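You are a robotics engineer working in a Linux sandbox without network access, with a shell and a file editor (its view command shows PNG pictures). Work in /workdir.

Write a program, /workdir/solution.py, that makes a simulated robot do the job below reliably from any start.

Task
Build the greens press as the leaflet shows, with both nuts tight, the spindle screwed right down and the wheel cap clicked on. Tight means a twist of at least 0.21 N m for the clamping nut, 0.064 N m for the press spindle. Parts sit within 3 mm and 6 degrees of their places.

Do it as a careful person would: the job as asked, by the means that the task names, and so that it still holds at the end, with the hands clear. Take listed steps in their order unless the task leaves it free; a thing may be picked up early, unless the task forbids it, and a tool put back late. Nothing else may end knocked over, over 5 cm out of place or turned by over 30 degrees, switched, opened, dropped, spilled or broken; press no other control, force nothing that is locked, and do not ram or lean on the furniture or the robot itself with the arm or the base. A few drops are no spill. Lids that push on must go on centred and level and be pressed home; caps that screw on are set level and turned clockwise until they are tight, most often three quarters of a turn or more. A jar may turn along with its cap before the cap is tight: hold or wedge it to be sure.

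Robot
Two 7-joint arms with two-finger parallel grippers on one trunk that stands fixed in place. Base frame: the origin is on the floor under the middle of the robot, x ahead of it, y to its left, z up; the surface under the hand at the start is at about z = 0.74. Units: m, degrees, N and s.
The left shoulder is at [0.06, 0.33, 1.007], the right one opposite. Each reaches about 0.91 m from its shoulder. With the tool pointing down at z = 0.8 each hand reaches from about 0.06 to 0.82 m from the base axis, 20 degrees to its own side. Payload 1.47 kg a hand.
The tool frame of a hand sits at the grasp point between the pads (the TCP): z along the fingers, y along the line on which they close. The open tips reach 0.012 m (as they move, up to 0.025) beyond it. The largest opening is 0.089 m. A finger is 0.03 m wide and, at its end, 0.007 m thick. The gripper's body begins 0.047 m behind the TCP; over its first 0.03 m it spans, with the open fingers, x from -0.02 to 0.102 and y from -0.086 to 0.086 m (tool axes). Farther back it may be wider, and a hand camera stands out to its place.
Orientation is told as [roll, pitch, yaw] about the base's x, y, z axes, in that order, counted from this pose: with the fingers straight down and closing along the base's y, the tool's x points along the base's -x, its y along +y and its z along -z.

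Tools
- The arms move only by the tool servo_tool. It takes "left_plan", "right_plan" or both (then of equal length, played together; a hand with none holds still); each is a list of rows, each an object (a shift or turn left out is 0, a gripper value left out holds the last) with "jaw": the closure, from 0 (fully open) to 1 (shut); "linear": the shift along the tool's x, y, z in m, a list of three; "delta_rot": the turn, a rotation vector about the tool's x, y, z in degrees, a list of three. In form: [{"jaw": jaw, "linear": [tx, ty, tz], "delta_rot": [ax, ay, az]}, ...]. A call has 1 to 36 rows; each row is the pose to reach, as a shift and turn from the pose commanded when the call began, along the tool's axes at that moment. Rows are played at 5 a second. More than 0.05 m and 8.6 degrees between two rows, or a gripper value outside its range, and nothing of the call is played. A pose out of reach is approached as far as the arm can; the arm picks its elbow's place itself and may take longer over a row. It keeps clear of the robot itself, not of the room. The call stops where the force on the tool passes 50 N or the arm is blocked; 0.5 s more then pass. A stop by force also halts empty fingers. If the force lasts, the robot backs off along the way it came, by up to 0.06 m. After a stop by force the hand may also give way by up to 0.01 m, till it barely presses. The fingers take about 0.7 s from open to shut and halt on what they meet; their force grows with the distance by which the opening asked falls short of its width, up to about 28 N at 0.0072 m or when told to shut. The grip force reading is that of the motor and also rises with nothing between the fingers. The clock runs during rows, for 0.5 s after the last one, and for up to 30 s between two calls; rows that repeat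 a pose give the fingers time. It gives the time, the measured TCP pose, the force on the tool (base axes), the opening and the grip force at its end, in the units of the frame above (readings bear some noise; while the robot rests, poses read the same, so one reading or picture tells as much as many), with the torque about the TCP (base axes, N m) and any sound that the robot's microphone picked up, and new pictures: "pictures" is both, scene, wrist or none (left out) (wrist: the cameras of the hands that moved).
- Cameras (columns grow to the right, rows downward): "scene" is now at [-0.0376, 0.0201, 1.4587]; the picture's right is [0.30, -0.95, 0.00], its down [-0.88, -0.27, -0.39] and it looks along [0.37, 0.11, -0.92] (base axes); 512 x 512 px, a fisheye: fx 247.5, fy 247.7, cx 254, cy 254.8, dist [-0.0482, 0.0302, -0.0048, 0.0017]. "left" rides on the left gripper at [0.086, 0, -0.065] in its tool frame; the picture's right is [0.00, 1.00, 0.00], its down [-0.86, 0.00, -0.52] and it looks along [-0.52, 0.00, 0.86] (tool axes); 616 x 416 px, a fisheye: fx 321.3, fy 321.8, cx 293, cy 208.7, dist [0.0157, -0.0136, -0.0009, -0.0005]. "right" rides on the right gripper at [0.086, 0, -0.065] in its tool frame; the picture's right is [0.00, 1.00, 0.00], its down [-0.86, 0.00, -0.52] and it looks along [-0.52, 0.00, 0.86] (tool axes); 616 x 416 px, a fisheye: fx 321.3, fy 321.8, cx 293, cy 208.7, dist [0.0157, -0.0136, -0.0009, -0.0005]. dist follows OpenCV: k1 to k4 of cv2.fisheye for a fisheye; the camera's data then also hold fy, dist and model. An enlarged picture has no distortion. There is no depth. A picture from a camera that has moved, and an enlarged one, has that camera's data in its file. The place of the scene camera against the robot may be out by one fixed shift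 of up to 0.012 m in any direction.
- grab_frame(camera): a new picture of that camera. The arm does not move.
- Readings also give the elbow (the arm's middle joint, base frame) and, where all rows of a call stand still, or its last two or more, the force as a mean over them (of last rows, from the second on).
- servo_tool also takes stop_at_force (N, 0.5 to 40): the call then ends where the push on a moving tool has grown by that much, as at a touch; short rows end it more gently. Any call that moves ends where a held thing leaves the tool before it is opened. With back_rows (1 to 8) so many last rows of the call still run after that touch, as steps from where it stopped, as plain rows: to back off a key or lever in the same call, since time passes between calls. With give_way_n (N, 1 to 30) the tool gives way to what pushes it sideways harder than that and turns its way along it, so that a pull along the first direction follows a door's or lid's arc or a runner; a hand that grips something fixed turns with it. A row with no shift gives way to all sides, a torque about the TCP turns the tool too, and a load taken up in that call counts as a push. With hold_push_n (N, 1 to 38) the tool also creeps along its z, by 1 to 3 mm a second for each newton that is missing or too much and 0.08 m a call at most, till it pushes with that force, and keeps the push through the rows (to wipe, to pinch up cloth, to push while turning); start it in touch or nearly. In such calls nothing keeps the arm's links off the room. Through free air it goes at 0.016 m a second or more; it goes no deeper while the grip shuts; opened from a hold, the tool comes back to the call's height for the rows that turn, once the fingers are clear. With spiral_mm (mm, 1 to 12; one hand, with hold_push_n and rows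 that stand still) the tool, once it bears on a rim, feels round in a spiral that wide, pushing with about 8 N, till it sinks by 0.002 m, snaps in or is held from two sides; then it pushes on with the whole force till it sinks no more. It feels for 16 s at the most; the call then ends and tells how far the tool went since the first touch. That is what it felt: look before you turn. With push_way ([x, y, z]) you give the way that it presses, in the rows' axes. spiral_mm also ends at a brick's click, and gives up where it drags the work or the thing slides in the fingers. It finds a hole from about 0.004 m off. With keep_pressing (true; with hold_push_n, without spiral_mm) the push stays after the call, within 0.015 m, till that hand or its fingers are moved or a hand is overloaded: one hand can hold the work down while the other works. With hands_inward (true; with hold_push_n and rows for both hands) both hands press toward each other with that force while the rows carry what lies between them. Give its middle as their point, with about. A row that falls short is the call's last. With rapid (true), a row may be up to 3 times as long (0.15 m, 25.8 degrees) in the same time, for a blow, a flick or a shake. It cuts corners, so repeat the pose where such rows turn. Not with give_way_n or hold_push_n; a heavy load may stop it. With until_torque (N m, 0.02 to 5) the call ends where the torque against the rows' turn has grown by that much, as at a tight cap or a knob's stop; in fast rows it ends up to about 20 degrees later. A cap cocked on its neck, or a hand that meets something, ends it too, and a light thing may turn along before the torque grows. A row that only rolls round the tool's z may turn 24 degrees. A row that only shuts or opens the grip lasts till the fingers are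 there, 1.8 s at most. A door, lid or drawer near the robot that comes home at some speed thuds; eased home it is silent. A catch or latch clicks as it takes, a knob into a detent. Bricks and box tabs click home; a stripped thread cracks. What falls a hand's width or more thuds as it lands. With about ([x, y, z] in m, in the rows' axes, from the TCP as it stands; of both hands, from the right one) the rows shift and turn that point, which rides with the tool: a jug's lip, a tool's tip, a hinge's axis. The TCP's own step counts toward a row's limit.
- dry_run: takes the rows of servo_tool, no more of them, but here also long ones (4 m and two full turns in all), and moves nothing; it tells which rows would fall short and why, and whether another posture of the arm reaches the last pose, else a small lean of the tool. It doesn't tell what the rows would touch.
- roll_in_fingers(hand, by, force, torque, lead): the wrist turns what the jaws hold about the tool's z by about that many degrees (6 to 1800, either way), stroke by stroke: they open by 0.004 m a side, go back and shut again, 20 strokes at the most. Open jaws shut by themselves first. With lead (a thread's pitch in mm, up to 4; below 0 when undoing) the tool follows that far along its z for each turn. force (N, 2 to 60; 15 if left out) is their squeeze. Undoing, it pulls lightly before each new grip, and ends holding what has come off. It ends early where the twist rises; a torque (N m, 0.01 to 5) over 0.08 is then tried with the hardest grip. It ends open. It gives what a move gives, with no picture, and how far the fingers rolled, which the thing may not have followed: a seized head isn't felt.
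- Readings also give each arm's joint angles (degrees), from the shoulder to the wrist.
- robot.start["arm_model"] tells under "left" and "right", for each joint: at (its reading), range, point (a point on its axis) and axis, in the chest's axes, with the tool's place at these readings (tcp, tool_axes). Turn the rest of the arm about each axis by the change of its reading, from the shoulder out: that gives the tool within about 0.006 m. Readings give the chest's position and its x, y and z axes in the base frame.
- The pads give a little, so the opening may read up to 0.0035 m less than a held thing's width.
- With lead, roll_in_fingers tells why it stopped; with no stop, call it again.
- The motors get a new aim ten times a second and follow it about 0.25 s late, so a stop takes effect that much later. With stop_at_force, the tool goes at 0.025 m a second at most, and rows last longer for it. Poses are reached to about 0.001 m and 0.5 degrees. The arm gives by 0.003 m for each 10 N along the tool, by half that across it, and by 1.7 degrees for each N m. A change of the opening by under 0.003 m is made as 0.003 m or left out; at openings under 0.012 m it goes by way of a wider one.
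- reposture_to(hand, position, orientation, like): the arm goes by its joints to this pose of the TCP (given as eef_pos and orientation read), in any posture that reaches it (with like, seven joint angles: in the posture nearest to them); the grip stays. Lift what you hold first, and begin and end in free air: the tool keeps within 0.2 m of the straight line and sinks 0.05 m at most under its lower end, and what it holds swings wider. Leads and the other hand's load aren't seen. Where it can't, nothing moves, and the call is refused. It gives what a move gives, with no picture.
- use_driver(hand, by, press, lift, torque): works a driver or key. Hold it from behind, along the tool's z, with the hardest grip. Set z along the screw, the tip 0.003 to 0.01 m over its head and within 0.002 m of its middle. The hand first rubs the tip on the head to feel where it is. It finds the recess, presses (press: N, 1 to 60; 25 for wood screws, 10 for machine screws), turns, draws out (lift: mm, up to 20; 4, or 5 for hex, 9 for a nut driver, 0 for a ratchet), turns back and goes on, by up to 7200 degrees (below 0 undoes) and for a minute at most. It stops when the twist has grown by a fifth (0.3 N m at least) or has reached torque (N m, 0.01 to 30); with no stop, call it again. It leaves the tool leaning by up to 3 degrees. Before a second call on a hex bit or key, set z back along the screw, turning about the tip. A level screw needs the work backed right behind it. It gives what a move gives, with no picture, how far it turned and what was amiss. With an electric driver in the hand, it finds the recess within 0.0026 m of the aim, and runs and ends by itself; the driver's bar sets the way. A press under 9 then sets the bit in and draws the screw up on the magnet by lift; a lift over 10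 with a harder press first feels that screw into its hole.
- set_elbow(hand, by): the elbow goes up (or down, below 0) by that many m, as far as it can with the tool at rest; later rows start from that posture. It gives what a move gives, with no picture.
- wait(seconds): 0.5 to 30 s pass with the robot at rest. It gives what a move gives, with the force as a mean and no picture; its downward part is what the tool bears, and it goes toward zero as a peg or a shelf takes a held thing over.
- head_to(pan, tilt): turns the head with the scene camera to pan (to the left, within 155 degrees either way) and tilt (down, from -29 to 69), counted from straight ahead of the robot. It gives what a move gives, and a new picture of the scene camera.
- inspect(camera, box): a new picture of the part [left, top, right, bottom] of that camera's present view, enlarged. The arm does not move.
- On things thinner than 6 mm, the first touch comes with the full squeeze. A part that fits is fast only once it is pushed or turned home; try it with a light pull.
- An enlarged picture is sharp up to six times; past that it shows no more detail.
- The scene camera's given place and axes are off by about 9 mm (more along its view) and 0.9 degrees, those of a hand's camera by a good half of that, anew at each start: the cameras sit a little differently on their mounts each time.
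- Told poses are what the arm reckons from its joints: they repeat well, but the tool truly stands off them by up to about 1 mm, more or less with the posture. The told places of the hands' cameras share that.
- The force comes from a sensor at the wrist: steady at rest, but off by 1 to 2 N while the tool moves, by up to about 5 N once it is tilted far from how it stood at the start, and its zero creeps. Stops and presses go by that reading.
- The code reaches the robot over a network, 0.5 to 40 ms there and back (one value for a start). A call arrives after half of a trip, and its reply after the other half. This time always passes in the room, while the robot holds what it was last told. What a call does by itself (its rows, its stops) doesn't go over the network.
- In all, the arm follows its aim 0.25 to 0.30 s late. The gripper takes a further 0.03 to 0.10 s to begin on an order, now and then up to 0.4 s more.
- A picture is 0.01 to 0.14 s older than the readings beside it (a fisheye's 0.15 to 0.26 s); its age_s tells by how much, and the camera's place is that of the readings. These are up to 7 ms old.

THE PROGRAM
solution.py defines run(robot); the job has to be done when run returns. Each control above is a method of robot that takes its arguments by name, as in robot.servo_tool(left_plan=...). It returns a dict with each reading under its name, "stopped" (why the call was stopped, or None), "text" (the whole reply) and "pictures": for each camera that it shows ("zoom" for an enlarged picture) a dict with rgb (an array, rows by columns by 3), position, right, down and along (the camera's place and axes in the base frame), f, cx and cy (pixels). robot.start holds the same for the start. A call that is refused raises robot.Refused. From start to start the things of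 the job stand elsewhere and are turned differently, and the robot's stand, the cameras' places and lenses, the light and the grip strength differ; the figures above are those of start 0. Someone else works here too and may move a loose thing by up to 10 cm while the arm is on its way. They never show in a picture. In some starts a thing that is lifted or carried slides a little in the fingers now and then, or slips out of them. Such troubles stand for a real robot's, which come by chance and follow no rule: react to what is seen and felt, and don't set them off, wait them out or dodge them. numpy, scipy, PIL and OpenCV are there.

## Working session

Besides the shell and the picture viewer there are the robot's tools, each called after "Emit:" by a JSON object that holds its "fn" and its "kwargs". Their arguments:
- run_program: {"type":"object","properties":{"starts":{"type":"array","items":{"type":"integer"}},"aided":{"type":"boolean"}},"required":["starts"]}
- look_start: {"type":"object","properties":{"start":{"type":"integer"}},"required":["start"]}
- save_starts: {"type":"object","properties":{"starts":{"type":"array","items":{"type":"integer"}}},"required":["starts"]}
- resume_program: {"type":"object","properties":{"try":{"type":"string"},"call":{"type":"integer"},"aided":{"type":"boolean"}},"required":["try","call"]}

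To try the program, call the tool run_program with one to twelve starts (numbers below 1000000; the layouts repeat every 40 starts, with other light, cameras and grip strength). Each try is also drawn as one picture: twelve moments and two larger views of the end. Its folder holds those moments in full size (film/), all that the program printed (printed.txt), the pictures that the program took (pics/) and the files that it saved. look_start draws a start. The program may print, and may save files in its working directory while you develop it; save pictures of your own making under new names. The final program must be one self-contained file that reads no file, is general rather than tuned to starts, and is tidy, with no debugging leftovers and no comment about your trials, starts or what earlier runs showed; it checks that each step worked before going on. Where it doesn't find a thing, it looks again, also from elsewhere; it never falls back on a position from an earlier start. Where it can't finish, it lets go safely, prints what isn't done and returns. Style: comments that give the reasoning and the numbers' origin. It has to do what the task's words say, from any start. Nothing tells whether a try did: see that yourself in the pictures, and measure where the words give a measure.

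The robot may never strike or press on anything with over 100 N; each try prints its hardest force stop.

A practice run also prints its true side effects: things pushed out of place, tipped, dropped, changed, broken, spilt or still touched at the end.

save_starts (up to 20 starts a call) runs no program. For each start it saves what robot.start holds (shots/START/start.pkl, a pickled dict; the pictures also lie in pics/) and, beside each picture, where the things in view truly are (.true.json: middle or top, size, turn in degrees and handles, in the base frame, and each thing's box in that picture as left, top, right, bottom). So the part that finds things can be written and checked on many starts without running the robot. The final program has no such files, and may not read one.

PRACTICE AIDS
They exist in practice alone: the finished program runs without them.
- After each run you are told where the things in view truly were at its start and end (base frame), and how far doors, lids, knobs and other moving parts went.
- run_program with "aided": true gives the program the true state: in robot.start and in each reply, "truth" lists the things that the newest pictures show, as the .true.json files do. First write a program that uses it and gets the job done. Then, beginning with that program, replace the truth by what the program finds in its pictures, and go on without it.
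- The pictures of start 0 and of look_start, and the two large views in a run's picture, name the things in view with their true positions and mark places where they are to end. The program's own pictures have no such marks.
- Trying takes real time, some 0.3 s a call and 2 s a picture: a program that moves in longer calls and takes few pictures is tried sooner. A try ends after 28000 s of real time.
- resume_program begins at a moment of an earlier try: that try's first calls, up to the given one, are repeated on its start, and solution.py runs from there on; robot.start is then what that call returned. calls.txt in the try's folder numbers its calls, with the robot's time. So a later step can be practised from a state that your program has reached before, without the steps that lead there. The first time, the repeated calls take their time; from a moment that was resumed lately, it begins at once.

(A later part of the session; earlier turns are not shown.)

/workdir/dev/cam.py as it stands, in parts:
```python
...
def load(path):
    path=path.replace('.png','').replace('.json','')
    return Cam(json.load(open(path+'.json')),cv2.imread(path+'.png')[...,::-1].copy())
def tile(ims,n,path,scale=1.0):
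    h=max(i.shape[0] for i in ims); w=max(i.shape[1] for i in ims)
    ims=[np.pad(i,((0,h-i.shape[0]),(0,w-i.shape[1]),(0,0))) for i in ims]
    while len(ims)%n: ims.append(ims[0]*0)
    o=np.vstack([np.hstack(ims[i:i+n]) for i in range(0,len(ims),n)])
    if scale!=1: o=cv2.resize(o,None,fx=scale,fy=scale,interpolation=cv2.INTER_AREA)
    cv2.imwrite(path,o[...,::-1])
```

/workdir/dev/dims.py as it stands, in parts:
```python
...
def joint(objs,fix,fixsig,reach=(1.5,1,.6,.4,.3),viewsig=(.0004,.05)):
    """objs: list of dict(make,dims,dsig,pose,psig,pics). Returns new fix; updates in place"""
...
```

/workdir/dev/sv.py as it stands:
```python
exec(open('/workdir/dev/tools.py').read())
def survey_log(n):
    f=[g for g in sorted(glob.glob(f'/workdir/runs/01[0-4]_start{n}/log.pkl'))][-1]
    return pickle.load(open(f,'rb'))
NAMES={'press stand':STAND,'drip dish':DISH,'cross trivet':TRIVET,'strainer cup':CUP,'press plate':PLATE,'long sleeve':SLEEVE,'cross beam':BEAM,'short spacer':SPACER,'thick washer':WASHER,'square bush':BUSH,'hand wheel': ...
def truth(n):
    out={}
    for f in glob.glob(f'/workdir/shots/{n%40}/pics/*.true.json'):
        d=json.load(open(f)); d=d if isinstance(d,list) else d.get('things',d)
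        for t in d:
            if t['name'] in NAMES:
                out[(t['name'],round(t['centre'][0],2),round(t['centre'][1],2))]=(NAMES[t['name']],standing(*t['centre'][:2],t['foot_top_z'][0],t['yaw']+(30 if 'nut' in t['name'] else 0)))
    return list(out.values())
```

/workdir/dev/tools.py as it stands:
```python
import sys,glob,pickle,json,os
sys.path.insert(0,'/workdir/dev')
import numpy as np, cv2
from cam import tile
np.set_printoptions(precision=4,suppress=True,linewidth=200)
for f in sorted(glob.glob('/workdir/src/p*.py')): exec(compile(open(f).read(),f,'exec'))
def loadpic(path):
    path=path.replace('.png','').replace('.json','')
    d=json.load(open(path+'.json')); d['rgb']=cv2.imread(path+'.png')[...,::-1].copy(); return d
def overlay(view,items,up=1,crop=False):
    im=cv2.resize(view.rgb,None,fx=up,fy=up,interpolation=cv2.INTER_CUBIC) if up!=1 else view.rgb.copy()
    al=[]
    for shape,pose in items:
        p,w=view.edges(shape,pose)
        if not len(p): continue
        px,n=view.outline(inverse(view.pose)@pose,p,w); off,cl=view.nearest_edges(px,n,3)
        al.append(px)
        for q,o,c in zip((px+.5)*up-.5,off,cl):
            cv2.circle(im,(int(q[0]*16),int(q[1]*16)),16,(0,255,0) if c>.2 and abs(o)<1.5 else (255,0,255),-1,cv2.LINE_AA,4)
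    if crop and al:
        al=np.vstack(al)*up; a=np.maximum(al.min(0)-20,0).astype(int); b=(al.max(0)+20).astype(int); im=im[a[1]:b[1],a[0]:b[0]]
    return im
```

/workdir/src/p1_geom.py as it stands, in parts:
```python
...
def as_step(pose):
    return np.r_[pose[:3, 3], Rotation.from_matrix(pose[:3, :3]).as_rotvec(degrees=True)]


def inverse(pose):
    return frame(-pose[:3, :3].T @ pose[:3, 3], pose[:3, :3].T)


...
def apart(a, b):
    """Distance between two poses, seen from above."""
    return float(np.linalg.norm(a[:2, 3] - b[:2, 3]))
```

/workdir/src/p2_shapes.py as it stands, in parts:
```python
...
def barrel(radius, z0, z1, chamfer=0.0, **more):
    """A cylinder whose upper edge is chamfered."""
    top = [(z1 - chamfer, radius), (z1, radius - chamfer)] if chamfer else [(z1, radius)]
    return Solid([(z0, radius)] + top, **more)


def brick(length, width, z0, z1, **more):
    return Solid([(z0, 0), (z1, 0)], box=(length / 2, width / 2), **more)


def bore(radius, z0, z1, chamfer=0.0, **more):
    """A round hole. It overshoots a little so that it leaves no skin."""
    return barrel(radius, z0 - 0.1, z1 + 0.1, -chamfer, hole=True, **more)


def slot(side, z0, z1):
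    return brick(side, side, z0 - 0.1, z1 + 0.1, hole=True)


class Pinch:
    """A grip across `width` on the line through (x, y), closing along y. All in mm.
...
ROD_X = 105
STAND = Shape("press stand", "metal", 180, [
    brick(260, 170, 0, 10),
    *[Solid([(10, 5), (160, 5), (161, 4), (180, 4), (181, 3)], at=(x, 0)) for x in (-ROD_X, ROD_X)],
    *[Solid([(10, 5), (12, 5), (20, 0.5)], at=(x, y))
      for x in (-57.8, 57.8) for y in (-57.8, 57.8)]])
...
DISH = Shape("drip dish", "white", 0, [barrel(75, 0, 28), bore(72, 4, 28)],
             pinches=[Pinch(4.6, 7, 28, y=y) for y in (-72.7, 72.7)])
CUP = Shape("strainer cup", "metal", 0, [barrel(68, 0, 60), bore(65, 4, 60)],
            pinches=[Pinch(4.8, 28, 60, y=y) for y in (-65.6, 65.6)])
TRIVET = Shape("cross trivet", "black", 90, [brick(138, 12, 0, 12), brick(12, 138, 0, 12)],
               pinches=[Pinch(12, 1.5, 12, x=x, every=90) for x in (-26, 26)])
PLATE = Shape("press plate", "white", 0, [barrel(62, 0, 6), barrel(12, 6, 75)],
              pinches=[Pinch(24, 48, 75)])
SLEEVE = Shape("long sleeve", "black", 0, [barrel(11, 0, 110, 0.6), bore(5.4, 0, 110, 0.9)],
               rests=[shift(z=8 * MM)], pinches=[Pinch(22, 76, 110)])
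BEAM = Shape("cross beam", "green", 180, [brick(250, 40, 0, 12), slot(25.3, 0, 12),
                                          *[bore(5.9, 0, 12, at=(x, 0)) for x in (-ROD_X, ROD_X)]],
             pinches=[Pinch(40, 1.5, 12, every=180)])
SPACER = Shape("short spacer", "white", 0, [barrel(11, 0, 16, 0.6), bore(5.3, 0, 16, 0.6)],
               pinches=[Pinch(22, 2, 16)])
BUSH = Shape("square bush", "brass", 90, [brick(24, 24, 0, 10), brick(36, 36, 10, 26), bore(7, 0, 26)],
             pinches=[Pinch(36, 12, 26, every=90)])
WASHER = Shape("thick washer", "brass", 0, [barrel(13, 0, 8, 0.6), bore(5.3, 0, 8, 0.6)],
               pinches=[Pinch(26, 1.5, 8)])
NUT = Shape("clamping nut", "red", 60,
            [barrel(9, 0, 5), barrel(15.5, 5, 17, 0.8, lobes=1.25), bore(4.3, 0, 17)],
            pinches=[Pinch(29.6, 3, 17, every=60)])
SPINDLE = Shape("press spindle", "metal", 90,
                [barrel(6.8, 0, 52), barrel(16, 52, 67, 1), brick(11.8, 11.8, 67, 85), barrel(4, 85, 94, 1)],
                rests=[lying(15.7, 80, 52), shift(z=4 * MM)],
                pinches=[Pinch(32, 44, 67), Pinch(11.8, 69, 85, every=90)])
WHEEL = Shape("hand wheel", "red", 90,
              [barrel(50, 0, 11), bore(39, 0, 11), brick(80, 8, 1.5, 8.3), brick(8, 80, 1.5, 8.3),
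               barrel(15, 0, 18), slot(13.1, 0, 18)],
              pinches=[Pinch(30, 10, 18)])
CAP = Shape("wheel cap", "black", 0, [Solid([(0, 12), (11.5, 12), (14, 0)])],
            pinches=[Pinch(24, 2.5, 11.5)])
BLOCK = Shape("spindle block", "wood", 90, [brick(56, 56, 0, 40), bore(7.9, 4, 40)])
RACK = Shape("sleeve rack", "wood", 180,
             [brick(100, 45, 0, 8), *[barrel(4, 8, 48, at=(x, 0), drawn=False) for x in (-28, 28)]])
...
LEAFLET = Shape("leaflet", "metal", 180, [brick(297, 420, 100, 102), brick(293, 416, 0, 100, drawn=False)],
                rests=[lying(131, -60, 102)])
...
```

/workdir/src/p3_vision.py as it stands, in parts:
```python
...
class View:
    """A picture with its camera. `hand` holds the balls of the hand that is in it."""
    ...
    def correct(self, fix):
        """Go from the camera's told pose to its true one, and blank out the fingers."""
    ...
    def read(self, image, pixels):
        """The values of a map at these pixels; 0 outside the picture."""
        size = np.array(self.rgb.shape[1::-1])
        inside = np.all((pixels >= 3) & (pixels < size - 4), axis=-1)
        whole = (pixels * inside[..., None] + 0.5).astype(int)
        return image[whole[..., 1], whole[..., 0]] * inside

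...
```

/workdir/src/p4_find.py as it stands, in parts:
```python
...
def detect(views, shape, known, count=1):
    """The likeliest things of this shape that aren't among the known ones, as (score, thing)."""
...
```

Emit:
{"fn": "run_program", "kwargs": {"starts": [41,42,43,46,47]}}

```text
start 41: the program ran to its end; ended at 85 s after 44 calls; force stops 0; side effects: none; picture: runs/012_start41/film.png
truly, at the start (base frame, m): press stand middle [0.653, 0.232, 0.83], turned -87.0 degrees; drip dish middle [0.696, 0.483, 0.754], turned -83.0 degrees; cross trivet middle [0.605, 0.669, 0.746], turned -49.0 degrees; strainer cup middle [0.498, 0.51, 0.77], turned -102.0 degrees; press plate middle [0.7, 0.014, 0.777], turned -88.0 degrees; long sleeve middle [0.79, 0.695, 0.803], turned -112.0 degrees; cross beam middle [0.44, 0.253, 0.746], turned -88.0 degrees; short spacer middle [0.499, -0.122, 0.748], turned -102.0 degrees; thick washer middle [0.697, -0.106, 0.744], turned 54.0 degrees; long sleeve middle [0.768, 0.643, 0.803], turned -112.0 degrees; cross beam middle [0.52, 0.24, 0.746], turned -90.0 degrees; short spacer middle [0.52, -0.066, 0.748], turned -85.0 degrees; thick washer middle [0.443, -0.066, 0.744], turned -174.0 degrees; square bush middle [0.82, -0.066, 0.753], turned 27.0 degrees; hand wheel middle [0.559, 0.029, 0.749], turned -85.0 degrees; clamping nut middle [0.571, -0.063, 0.748], turned -27.0 degrees
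truly, at the end (base frame, m): press stand middle [0.653, 0.232, 0.83], turned -87.0 degrees; drip dish middle [0.696, 0.483, 0.754], turned -83.0 degrees; cross trivet middle [0.605, 0.669, 0.746], turned -49.0 degrees; strainer cup middle [0.498, 0.51, 0.77], turned -102.0 degrees; press plate middle [0.7, 0.014, 0.777], turned -88.0 degrees; long sleeve middle [0.79, 0.695, 0.803], turned -112.0 degrees; cross beam middle [0.44, 0.253, 0.746], turned -88.0 degrees; short spacer middle [0.499, -0.122, 0.748], turned -102.0 degrees; thick washer middle [0.697, -0.106, 0.744], turned 54.0 degrees; long sleeve middle [0.768, 0.643, 0.803], turned -112.0 degrees; cross beam middle [0.52, 0.24, 0.746], turned -90.0 degrees; short spacer middle [0.52, -0.066, 0.748], turned -85.0 degrees; thick washer middle [0.443, -0.066, 0.744], turned -174.0 degrees; square bush middle [0.82, -0.066, 0.753], turned 27.0 degrees; hand wheel middle [0.559, 0.029, 0.749], turned -85.0 degrees; clamping nut middle [0.571, -0.063, 0.748], turned -27.0 degrees
0.7277097323848924 [0.56117309 0.03207763 0.74      ] 0.3879573345184326
right [-0.0011 -0.0019  0.0084  0.0913 -0.0636 -0.2192] [0.5586 0.0289 0.74  ] 0.82 2.1
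right [-0.001  -0.0043  0.0082 -0.3659 -0.1125 -0.1184] [0.5586 0.029  0.74  ] 0.81 0.8
0.5214636523322554 [0.45333307 0.25549953 0.74      ] 0.7503130435943604
left [ 0.0012  0.0056  0.0094 -0.5078  0.0909  0.0622] [0.4398 0.2524 0.74  ] 0.88 1.0
left [ 0.0008  0.0054  0.0094 -0.5452  0.1209  0.2353] [0.4397 0.2525 0.74  ] 0.92 0.5

start 42: the program ran to its end; ended at 84 s after 44 calls; force stops 0; side effects: none; picture: runs/012_start42/film.png
truly, at the start (base frame, m): press stand middle [0.625, 0.146, 0.83], turned -91.0 degrees; drip dish middle [0.662, 0.408, 0.754], turned -89.0 degrees; cross trivet middle [0.552, 0.617, 0.746], turned -94.0 degrees; strainer cup middle [0.428, 0.391, 0.77], turned -80.0 degrees; press plate middle [0.673, -0.07, 0.777], turned 85.0 degrees; long sleeve middle [0.719, 0.591, 0.803], turned -61.0 degrees; cross beam middle [0.374, 0.152, 0.746], turned -91.0 degrees; short spacer middle [0.466, -0.233, 0.748], turned 82.0 degrees; thick washer middle [0.805, -0.097, 0.744], turned 50.0 degrees; long sleeve middle [0.747, 0.542, 0.803], turned -61.0 degrees; cross beam middle [0.454, 0.161, 0.746], turned 80.0 degrees; short spacer middle [0.337, -0.251, 0.748], turned 135.0 degrees; thick washer middle [0.384, -0.262, 0.744], turned 106.0 degrees; square bush middle [0.468, -0.297, 0.753], turned 166.0 degrees; hand wheel middle [0.423, -0.048, 0.749], turned -87.0 degrees; clamping nut middle [0.474, -0.182, 0.748], turned 88.0 degrees
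truly, at the end (base frame, m): press stand middle [0.625, 0.146, 0.83], turned -91.0 degrees; drip dish middle [0.662, 0.408, 0.754], turned -89.0 degrees; cross trivet middle [0.552, 0.617, 0.746], turned -94.0 degrees; strainer cup middle [0.428, 0.391, 0.77], turned -80.0 degrees; press plate middle [0.673, -0.07, 0.777], turned 85.0 degrees; long sleeve middle [0.719, 0.591, 0.803], turned -61.0 degrees; cross beam middle [0.374, 0.152, 0.746], turned -91.0 degrees; short spacer middle [0.466, -0.233, 0.748], turned 82.0 degrees; thick washer middle [0.805, -0.097, 0.744], turned 50.0 degrees; long sleeve middle [0.747, 0.542, 0.803], turned -61.0 degrees; cross beam middle [0.454, 0.161, 0.746], turned 80.0 degrees; short spacer middle [0.337, -0.251, 0.748], turned 135.0 degrees; thick washer middle [0.384, -0.262, 0.744], turned 106.0 degrees; square bush middle [0.468, -0.297, 0.753], turned 166.0 degrees; hand wheel middle [0.423, -0.048, 0.749], turned -87.0 degrees; clamping nut middle [0.474, -0.182, 0.748], turned 88.0 degrees
0.6023256451909752 [ 0.41738855 -0.04665594  0.74      ] 0.4830617904663086
right [-0.0011 -0.0048 -0.0024  0.1883  0.1689  0.1605] [ 0.4228 -0.0479  0.74  ] 0.7 1.5
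right [-0.0025 -0.0073 -0.0033 -0.3045  0.4185  0.3076] [ 0.4233 -0.0479  0.74  ] 0.64 0.7
0.38219835096383303 [0.37373624 0.15756094 0.74      ] 0.7892098426818848
left [ 0.0048 -0.0003  0.0096  0.1072  0.2884  0.1292] [0.3751 0.1505 0.74  ] 0.9 1.0
left [ 3.400e-03 -7.000e-04  9.500e-03  5.070e-02  7.117e-01 -4.622e-01] [0.3753 0.1505 0.74  ] 0.94 0.5

start 43: the program ran to its end; ended at 86 s after 44 calls; force stops 0; side effects: none; picture: runs/012_start43/film.png
truly, at the start (base frame, m): press stand middle [0.568, 0.138, 0.83], turned -83.0 degrees; drip dish middle [0.57, 0.394, 0.754], turned -90.0 degrees; cross trivet middle [0.521, 0.569, 0.746], turned -60.0 degrees; strainer cup middle [0.398, 0.402, 0.77], turned -82.0 degrees; press plate middle [0.611, -0.09, 0.777], turned -86.0 degrees; long sleeve middle [0.706, 0.481, 0.803], turned -90.0 degrees; cross beam middle [0.33, 0.166, 0.746], turned -86.0 degrees; short spacer middle [0.531, -0.193, 0.748], turned 110.0 degrees; thick washer middle [0.354, -0.297, 0.744], turned -95.0 degrees; long sleeve middle [0.706, 0.425, 0.803], turned -90.0 degrees; cross beam middle [0.425, 0.155, 0.746], turned -93.0 degrees; short spacer middle [0.355, -0.225, 0.748], turned -169.0 degrees; thick washer middle [0.412, -0.21, 0.744], turned -125.0 degrees; square bush middle [0.733, -0.137, 0.753], turned 16.0 degrees; hand wheel middle [0.439, -0.091, 0.749], turned -130.0 degrees; clamping nut middle [0.482, -0.214, 0.748], turned -95.0 degrees
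truly, at the end (base frame, m): press stand middle [0.568, 0.138, 0.83], turned -83.0 degrees; drip dish middle [0.57, 0.394, 0.754], turned -90.0 degrees; cross trivet middle [0.521, 0.569, 0.746], turned -60.0 degrees; strainer cup middle [0.398, 0.402, 0.77], turned -82.0 degrees; press plate middle [0.611, -0.09, 0.777], turned -86.0 degrees; long sleeve middle [0.706, 0.481, 0.803], turned -90.0 degrees; cross beam middle [0.33, 0.166, 0.746], turned -86.0 degrees; short spacer middle [0.531, -0.193, 0.748], turned 110.0 degrees; thick washer middle [0.354, -0.297, 0.744], turned -95.0 degrees; long sleeve middle [0.706, 0.425, 0.803], turned -90.0 degrees; cross beam middle [0.425, 0.155, 0.746], turned -93.0 degrees; short spacer middle [0.355, -0.225, 0.748], turned -169.0 degrees; thick washer middle [0.412, -0.21, 0.744], turned -125.0 degrees; square bush middle [0.733, -0.137, 0.753], turned 16.0 degrees; hand wheel middle [0.439, -0.091, 0.749], turned -130.0 degrees; clamping nut middle [0.482, -0.214, 0.748], turned -95.0 degrees
0.7664129050090204 [ 0.43539354 -0.08620126  0.74      ] 0.5290312767028809
right [ 0.0011 -0.0015  0.0004  0.3381  0.1852  0.0896] [ 0.4392 -0.0911  0.74  ] 0.84 2.1
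right [-1.000e-04 -3.300e-03  1.000e-04  1.860e-02  3.922e-01  1.549e-01] [ 0.4391 -0.0909  0.74  ] 0.82 0.7
0.7963345815150615 [0.42511823 0.14784284 0.74      ] 0.7433161735534668
left [-0.004  -0.003   0.007  -0.5734 -0.1435 -0.049 ] [0.4255 0.1555 0.74  ] 0.89 0.9
left [-0.0032 -0.0027  0.0075 -0.4956 -0.2792 -0.1575] [0.4255 0.1555 0.74  ] 0.92 0.5

start 46: the program ran to its end; ended at 85 s after 44 calls; force stops 0; side effects: none; picture: runs/012_start46/film.png
truly, at the start (base frame, m): press stand middle [0.682, 0.154, 0.83], turned -91.0 degrees; drip dish middle [0.682, 0.382, 0.754], turned -91.0 degrees; cross trivet middle [0.624, 0.605, 0.746], turned 138.0 degrees; strainer cup middle [0.483, 0.39, 0.77], turned -92.0 degrees; press plate middle [0.699, -0.075, 0.777], turned -89.0 degrees; long sleeve middle [0.831, 0.548, 0.803], turned -81.0 degrees; cross beam middle [0.434, 0.162, 0.746], turned -91.0 degrees; short spacer middle [0.63, -0.285, 0.748], turned 53.0 degrees; thick washer middle [0.49, -0.206, 0.744], turned -123.0 degrees; long sleeve middle [0.84, 0.493, 0.803], turned -81.0 degrees; cross beam middle [0.553, 0.17, 0.746], turned -92.0 degrees; short spacer middle [0.434, -0.296, 0.748], turned -59.0 degrees; thick washer middle [0.427, -0.227, 0.744], turned 102.0 degrees; square bush middle [0.805, -0.297, 0.753], turned 21.0 degrees; hand wheel middle [0.553, -0.101, 0.749], turned -94.0 degrees; clamping nut middle [0.566, -0.204, 0.748], turned 94.0 degrees
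truly, at the end (base frame, m): press stand middle [0.682, 0.154, 0.83], turned -91.0 degrees; drip dish middle [0.682, 0.382, 0.754], turned -91.0 degrees; cross trivet middle [0.624, 0.605, 0.746], turned 138.0 degrees; strainer cup middle [0.483, 0.39, 0.77], turned -92.0 degrees; press plate middle [0.699, -0.075, 0.777], turned -89.0 degrees; long sleeve middle [0.831, 0.548, 0.803], turned -81.0 degrees; cross beam middle [0.434, 0.162, 0.746], turned -91.0 degrees; short spacer middle [0.63, -0.285, 0.748], turned 53.0 degrees; thick washer middle [0.49, -0.206, 0.744], turned -123.0 degrees; long sleeve middle [0.84, 0.493, 0.803], turned -81.0 degrees; cross beam middle [0.553, 0.17, 0.746], turned -92.0 degrees; short spacer middle [0.434, -0.296, 0.748], turned -59.0 degrees; thick washer middle [0.427, -0.227, 0.744], turned 102.0 degrees; square bush middle [0.805, -0.297, 0.753], turned 21.0 degrees; hand wheel middle [0.553, -0.101, 0.749], turned -94.0 degrees; clamping nut middle [0.566, -0.204, 0.748], turned 94.0 degrees
0.45914397252818806 [ 0.55415316 -0.10114889  0.74      ] 0.5821025371551514
right [-0.002   0.0015  0.0067  0.3753 -0.1145 -0.065 ] [ 0.552  -0.1011  0.74  ] 0.83 1.6
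right [-0.001   0.      0.0064  0.0913 -0.3438  0.1085] [ 0.5522 -0.1009  0.74  ] 0.77 0.7
0.4664085995560586 [0.41836061 0.16222883 0.74      ] 0.7560217380523682
left [ 0.0014 -0.0094  0.0097 -0.2046  0.0812  0.0174] [0.4335 0.1621 0.74  ] 0.92 1.0
left [ 0.0015 -0.0083  0.0099  0.0077  0.0636 -0.002 ] [0.4336 0.1622 0.74  ] 0.94 0.5

start 47: the program ran to its end; ended at 85 s after 44 calls; force stops 0; side effects: none; picture: runs/012_start47/film.png
truly, at the start (base frame, m): press stand middle [0.678, 0.089, 0.83], turned -95.0 degrees; drip dish middle [0.691, 0.325, 0.754], turned -93.0 degrees; cross trivet middle [0.58, 0.538, 0.746], turned 66.0 degrees; strainer cup middle [0.511, 0.333, 0.77], turned -92.0 degrees; press plate middle [0.705, -0.136, 0.777], turned -85.0 degrees; long sleeve middle [0.785, 0.517, 0.803], turned -65.0 degrees; cross beam middle [0.447, 0.12, 0.746], turned -86.0 degrees; short spacer middle [0.479, -0.257, 0.748], turned -101.0 degrees; thick washer middle [0.717, -0.249, 0.744], turned 88.0 degrees; long sleeve middle [0.808, 0.466, 0.803], turned -65.0 degrees; cross beam middle [0.53, 0.108, 0.746], turned -92.0 degrees; short spacer middle [0.892, -0.162, 0.748], turned -172.0 degrees; thick washer middle [0.662, -0.284, 0.744], turned 180.0 degrees; square bush middle [0.52, -0.209, 0.753], turned -177.0 degrees; hand wheel middle [0.555, -0.117, 0.749], turned -85.0 degrees; clamping nut middle [0.616, -0.246, 0.748], turned 89.0 degrees
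truly, at the end (base frame, m): press stand middle [0.678, 0.089, 0.83], turned -95.0 degrees; drip dish middle [0.691, 0.325, 0.754], turned -93.0 degrees; cross trivet middle [0.58, 0.538, 0.746], turned 66.0 degrees; strainer cup middle [0.511, 0.333, 0.77], turned -92.0 degrees; press plate middle [0.705, -0.136, 0.777], turned -85.0 degrees; long sleeve middle [0.785, 0.517, 0.803], turned -65.0 degrees; cross beam middle [0.447, 0.12, 0.746], turned -86.0 degrees; short spacer middle [0.479, -0.257, 0.748], turned -101.0 degrees; thick washer middle [0.717, -0.249, 0.744], turned 88.0 degrees; long sleeve middle [0.808, 0.466, 0.803], turned -65.0 degrees; cross beam middle [0.53, 0.108, 0.746], turned -92.0 degrees; short spacer middle [0.892, -0.162, 0.748], turned -172.0 degrees; thick washer middle [0.662, -0.284, 0.744], turned 180.0 degrees; square bush middle [0.52, -0.209, 0.753], turned -177.0 degrees; hand wheel middle [0.555, -0.117, 0.749], turned -85.0 degrees; clamping nut middle [0.616, -0.246, 0.748], turned 89.0 degrees
0.7584648759450435 [ 0.54882487 -0.11360195  0.74      ] 0.49448156356811523
right [ 0.002  -0.0031 -0.0023  0.3713  0.0825 -0.0317] [ 0.5551 -0.1174  0.74  ] 0.79 1.4
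right [ 0.0014 -0.0041 -0.002   0.2139  0.3278 -0.5094] [ 0.5552 -0.1174  0.74  ] 0.78 0.8
0.472262488322951 [0.44281245 0.12469836 0.74      ] 0.7112784385681152
left [-0.0004 -0.0012  0.0067 -0.0205  0.3371  0.1888] [0.4472 0.1195 0.74  ] 0.86 0.9
left [-0.0016 -0.0016  0.0069 -0.0842  0.8626 -0.9667] [0.4476 0.1197 0.74  ] 0.89 0.5
```

```bash
cd /workdir && cat >> dev/sv.py <<'E'
def unpack(d):
    v=View.__new__(View); v.__dict__.update(d); v.tone=cv2.GaussianBlur(np.log(v.rgb.astype(np.float32)+30),(0,0),.8); v.colours={}; v.hidden_by=[]
    v.correct(inverse(v.told)@v.pose); return v
def cal_log(n,run='012'):
    d=pickle.load(open(f'/workdir/runs/{run}_start{n}/log.pkl','rb'))
    return [unpack(v) for v in d['views']],{k:([unpack(v) for v in c],p,f) for k,(c,p,f) in d['cal'].items()}
E
cat > /tmp/t.py <<'E'
exec(open('/workdir/dev/sv.py').read())
V,C=cal_log(43)
c,p,f=C['right']; c2,p2,_=C['left']
tile([overlay(c[i],[(WHEEL,p)]) for i in (3,4)]+[overlay(c2[4],[(BEAM,p2)])],3,'/tmp/a.png')
E
python3 /tmp/t.py
```

```text
(no output)
```

View /tmp/a.png

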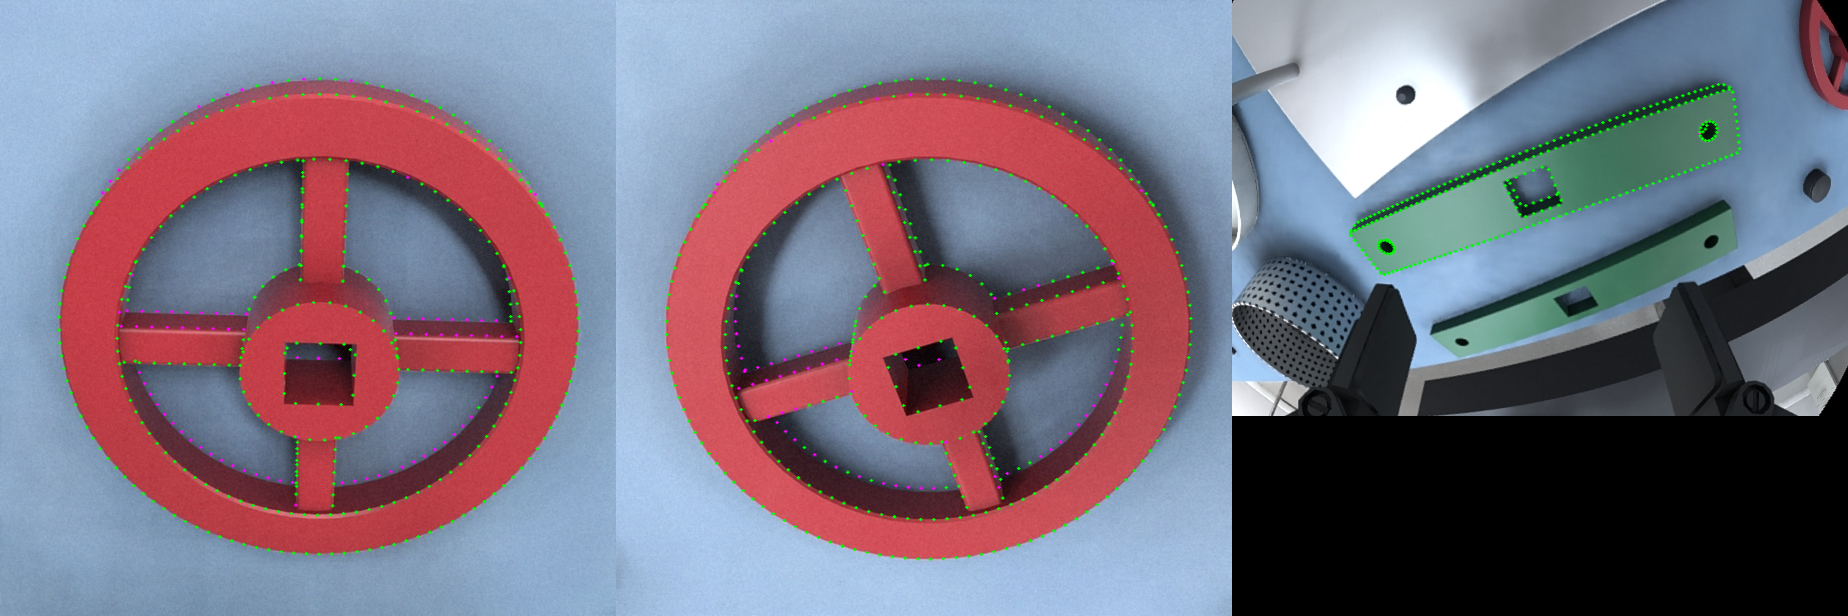

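```bash
cd /workdir && cat >> dev/dims.py <<'E'

class Light(Shape):
    def __init__(s,*solids):
        s.solids=solids; full=[q for q in solids if not q.hole]; s.height=max(q.z[-1] for q in full)
        s.radius=max(np.linalg.norm(np.abs(q.at)+q.box+q.grow.max()) if q.box is not None else np.linalg.norm(q.at)+q.grow.max()+q.lobes for q in full)
E
cat > /tmp/t.py <<'E'
exec(open('/workdir/dev/sv.py').read()); exec(open('/workdir/dev/dims.py').read())
def wheel(R,h,r,s0,s1,sw,hr,hh,sq): return Light(barrel(R,0,h),bore(r,0,h),brick(80,sw,s0,s1),brick(sw,80,s0,s1),barrel(hr,0,hh),slot(sq,0,hh))
def beam(l,w,h,sq,r,x): return Light(brick(l,w,0,h),slot(sq,0,h),bore(r,0,h,at=(x,0)),bore(r,0,h,at=(-x,0)))
for side,make,dims in (('right',wheel,[50,10,39,1,9,8,15,18,13.1]),('left',beam,[250,40,12,25.3,5.9,105])):
  for n in (41,42,43,46,47):
    V,C=cal_log(n); c,p,f=C[side]
    o=dict(name='w',make=make,dims=dims,dsig=1.0,pose=p,psig=[.003,.003,0,0,0,2],pics=c,views=c,guess=p)
    f2=joint([o],f,[.003]*3+[.5]*3,viewsig=(.0002,.03))
    print(n,np.round(o['dims'],2),o['sup'],as_step(f2).round(4))
E
python3 /tmp/t.py
```

```text
41 [49.98  9.57 38.92  0.76  8.02  7.72 15.07 17.08 13.1 ] [0.83, 0.87, 0.93, 0.98, 0.97, 0.94] [-0.0009 -0.0046  0.0094 -0.3321 -0.1659 -0.0086]
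42 [49.91  9.49 38.87  0.9   7.89  7.79 15.07 16.98 13.05] [0.82, 0.86, 0.89, 0.97, 0.97, 0.94] [-0.0029 -0.0072 -0.0012 -0.136   0.5604 -0.0275]
43 [49.93  9.58 38.89  1.03  7.8   7.9  15.04 16.99 13.14] [0.83, 0.92, 0.93, 0.99, 0.99, 0.94] [-0.0004 -0.0037  0.0017  0.0795  0.513  -0.0598]
46 [49.99  9.68 38.94  0.64  8.17  7.6  15.04 17.15 13.22] [0.84, 0.88, 0.91, 0.97, 0.96, 0.95] [-0.0007  0.0002  0.0077  0.2357 -0.4961  0.4159]
47 [49.71  9.46 38.71  1.07  7.68  7.87 14.99 16.92 12.99] [0.84, 0.86, 0.92, 0.97, 0.95, 0.95] [ 0.0004 -0.004   0.0008  0.4123  0.6643 -1.0978]
41 [249.85  39.89  11.61  25.15   5.72 105.11] [0.95, 0.73, 0.99, 0.96, 0.97, 0.99] [ 0.0011  0.0051  0.0099 -0.5617  0.0381  0.3426]
42 [250.21  39.85  11.65  25.26   5.89 105.18] [0.98, 0.81, 0.97, 0.99, 1.0, 0.99] [ 0.0019 -0.0011  0.0097  0.0042  1.2322 -1.2257]
43 [248.96  39.69  11.65  25.09   5.8  104.7 ] [0.98, 0.76, 0.98, 0.95, 0.99, 0.99] [-0.0032 -0.0032  0.0086 -0.53   -0.3151 -0.0216]
46 [250.03  39.84  11.71  25.25   5.87 105.13] [0.99, 0.85, 0.97, 0.99, 0.98, 1.0] [ 0.0015 -0.0085  0.0102 -0.0196  0.0563  0.022 ]
47 [249.28  39.79  11.04  24.92   5.62 104.83] [0.98, 0.73, 0.96, 0.98, 0.93, 0.99] [-0.0048 -0.0019  0.0086 -0.0139  1.9228 -2.4736]
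```

```bash
cd /workdir && python3 - <<'E'
import json,glob
seen={}
for f in glob.glob('shots/[0-3]/pics/*.true.json'):
    d=json.load(open(f)); d=d if isinstance(d,list) else d.get('things',d)
    for t in d: seen[t['name']]=(t.get('size'),t.get('foot_top_z'))
for k,v in seen.items(): print(k,v)
s=open('src/p2_shapes.py').read()
s=s.replace('''[barrel(50, 0, 11), bore(39, 0, 11), brick(80, 8, 1.5, 8.3), brick(8, 80, 1.5, 8.3),
               barrel(15, 0, 18), slot(13.1, 0, 18)],
              pinches=[Pinch(30, 10, 18)])''','''[barrel(50, 0, 9.7), bore(39, 0, 9.7), brick(80, 7.8, 1, 8), brick(7.8, 80, 1, 8),
               barrel(15, 0, 17), slot(13.1, 0, 17)],
              pinches=[Pinch(30, 9.7, 17, every=90)])''')
s=s.replace('''[brick(250, 40, 0, 12), slot(25.3, 0, 12),
                                          *[bore(5.9, 0, 12, at=(x, 0)) for x in (-ROD_X, ROD_X)]]''','''[
    brick(250, 39.9, 0.1, 11.9), slot(25.2, 0.1, 11.9),
    *[bore(5.85, 0.1, 11.9, at=(x, 0)) for x in (-ROD_X, ROD_X)]]''')
open('src/p2_shapes.py','w').write(s)
E
cat > dev/det.py <<'E'
exec(open('/workdir/dev/sv.py').read())
import time
ORDER=[(LEAFLET,1),(STAND,1),(DISH,1),(PLATE,1),(CUP,1),(BEAM,2),(WHEEL,1),(TRIVET,1),(SLEEVE,2),(RACK,1),(BLOCK,1),(BUSH,1),(NUT,2),(WASHER,2),(SPACER,2),(CAP,1),(SPINDLE,1)]
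for n in map(int,sys.argv[1:]):
    T=truth(n); V,_=cal_log(n)
    known=[]; out=[]; t0=time.time()
    for sh,c in ORDER:
        t=time.time(); r=detect(V,sh,known,c)
        err=[min([apart(p.pose,q) for s,q in T if s is sh]+[9]) for _,p in r[:c]]
        out.append('%s %s|%s %s%s'%(sh.name.split()[-1],' '.join('%.2f'%s for s,_ in r[:c]),' '.join('%.2f'%s for s,_ in r[c:c+1]),' '.join('%.0f'%(e*1e3) if e<9 else '-' for e in err),' %.1fs'%(time.time()-t) if time.time()-t>2 else ''))
        known+=[p for _,p in r[:c]]
    print(n,'%.0fs'%(time.time()-t0),'; '.join(out))
    for v in V: v.hidden_by=[]
    tile([overlay(v,[(k.shape,k.pose) for k in known]) for v in V],3,f'/tmp/d{n}.png')
E
python3 dev/det.py 41 42 43 46 47
```

```text
press stand ([0.26, 0.17, 0.181], [0.74, 0.921])
drip dish ([0.15, 0.15, 0.028], [0.74, 0.768])
cross trivet ([0.138, 0.138, 0.012], [0.74, 0.752])
strainer cup ([0.136, 0.136, 0.06], [0.74, 0.8])
press plate ([0.124, 0.124, 0.075], [0.74, 0.815])
long sleeve ([0.022, 0.022, 0.11], [0.748, 0.858])
cross beam ([0.25, 0.04, 0.012], [0.74, 0.752])
short spacer ([0.022, 0.022, 0.016], [0.74, 0.756])
thick washer ([0.026, 0.026, 0.008], [0.74, 0.748])
square bush ([0.036, 0.036, 0.026], [0.74, 0.766])
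hand wheel ([0.1, 0.1, 0.018], [0.74, 0.758])
clamping nut ([0.032, 0.032, 0.017], [0.74, 0.757])
41 55s leaflet 0.66|0.00 - 6.8s; stand 0.23|0.07 314 2.9s; dish 0.37|0.10 2; plate 0.07| 47; cup 0.13|0.06 36; beam 0.75 0.60| 1 3; wheel 0.65| 3; trivet 0.78|0.11 2; sleeve 0.31 0.19|0.18 15 205; rack 0.22| -; block 0.22|0.10 -; bush 0.38|0.07 2; nut 0.67 0.53| 103 1; washer 0.53 0.52| 2 2; spacer 0.66 0.42|0.28 2 2; cap 0.75|0.28 -; spindle 0.45|0.31 - 38.2s
42 70s leaflet 0.22|0.00 - 9.5s; stand 0.13|0.11 258 3.5s; dish 0.08|0.02 504; plate 0.05| 154; cup 0.23|0.10 22; beam 0.64 0.57| 8 6; wheel 0.37| 2; trivet 0.37|0.16 1; sleeve 0.18 0.17|0.13 6 2; rack 0.30|0.23 -; block 0.20| -; bush 0.38|0.15 1; nut 0.69 0.67| 104 1; washer 0.65 0.26|0.15 1 991; spacer 0.59 0.25|0.24 1 952; cap 0.49|0.28 -; spindle 0.36|0.26 - 47.6s
43 83s leaflet 0.41|0.17 - 9.7s; stand 0.12|0.12 648 4.0s; dish 0.37|0.06 0; plate 0.07|0.05 50; cup 0.13|0.09 411; beam 0.72 0.62| 2 1; wheel 0.52| 2; trivet 0.81|0.15 1; sleeve 0.32 0.30|0.22 5 4; rack 0.20| -; block 0.17| -; bush 0.38|0.11 1; nut 0.76 0.75| 76 2; washer 0.69 0.54| 2 1; spacer 0.66 0.55|0.20 2 1 2.2s; cap 0.53|0.21 -; spindle 0.57|0.27 - 59.0s
46 56s leaflet 0.21|0.00 - 7.7s; stand 0.12|0.10 62 2.7s; dish 0.11|0.06 440; plate 0.07| 133; cup 0.22|0.09 18; beam 0.80 0.68| 1 0; wheel 0.66| 2; trivet 0.74|0.13 0; sleeve 0.27 0.26|0.25 7 333; rack 0.50|0.22 -; block 0.24| -; bush 0.61|0.12 1; nut 0.76 0.76| 67 1; washer 0.77 0.74| 2 1; spacer 0.72 0.68| 2 1; cap 0.67|0.35 -; spindle 0.32|0.28 - 37.2s
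47 68s leaflet 0.24|0.12 - 8.7s; stand 0.13|0.11 266 3.3s; dish 0.13| 448; plate 0.08| 163; cup 0.05|0.01 482; beam 0.68 0.62| 1 2; wheel 0.63| 1; trivet 0.64|0.11 1; sleeve 0.31 0.27|0.23 321 298; rack 0.23| -; block 0.23|0.11 -; bush 0.41|0.13 2; nut 0.55 0.50| 1 149; washer 0.48 0.46| 1 1; spacer 0.57 0.45|0.24 0 2; cap 0.51|0.36 -; spindle 0.22|0.19 - 46.4s
```

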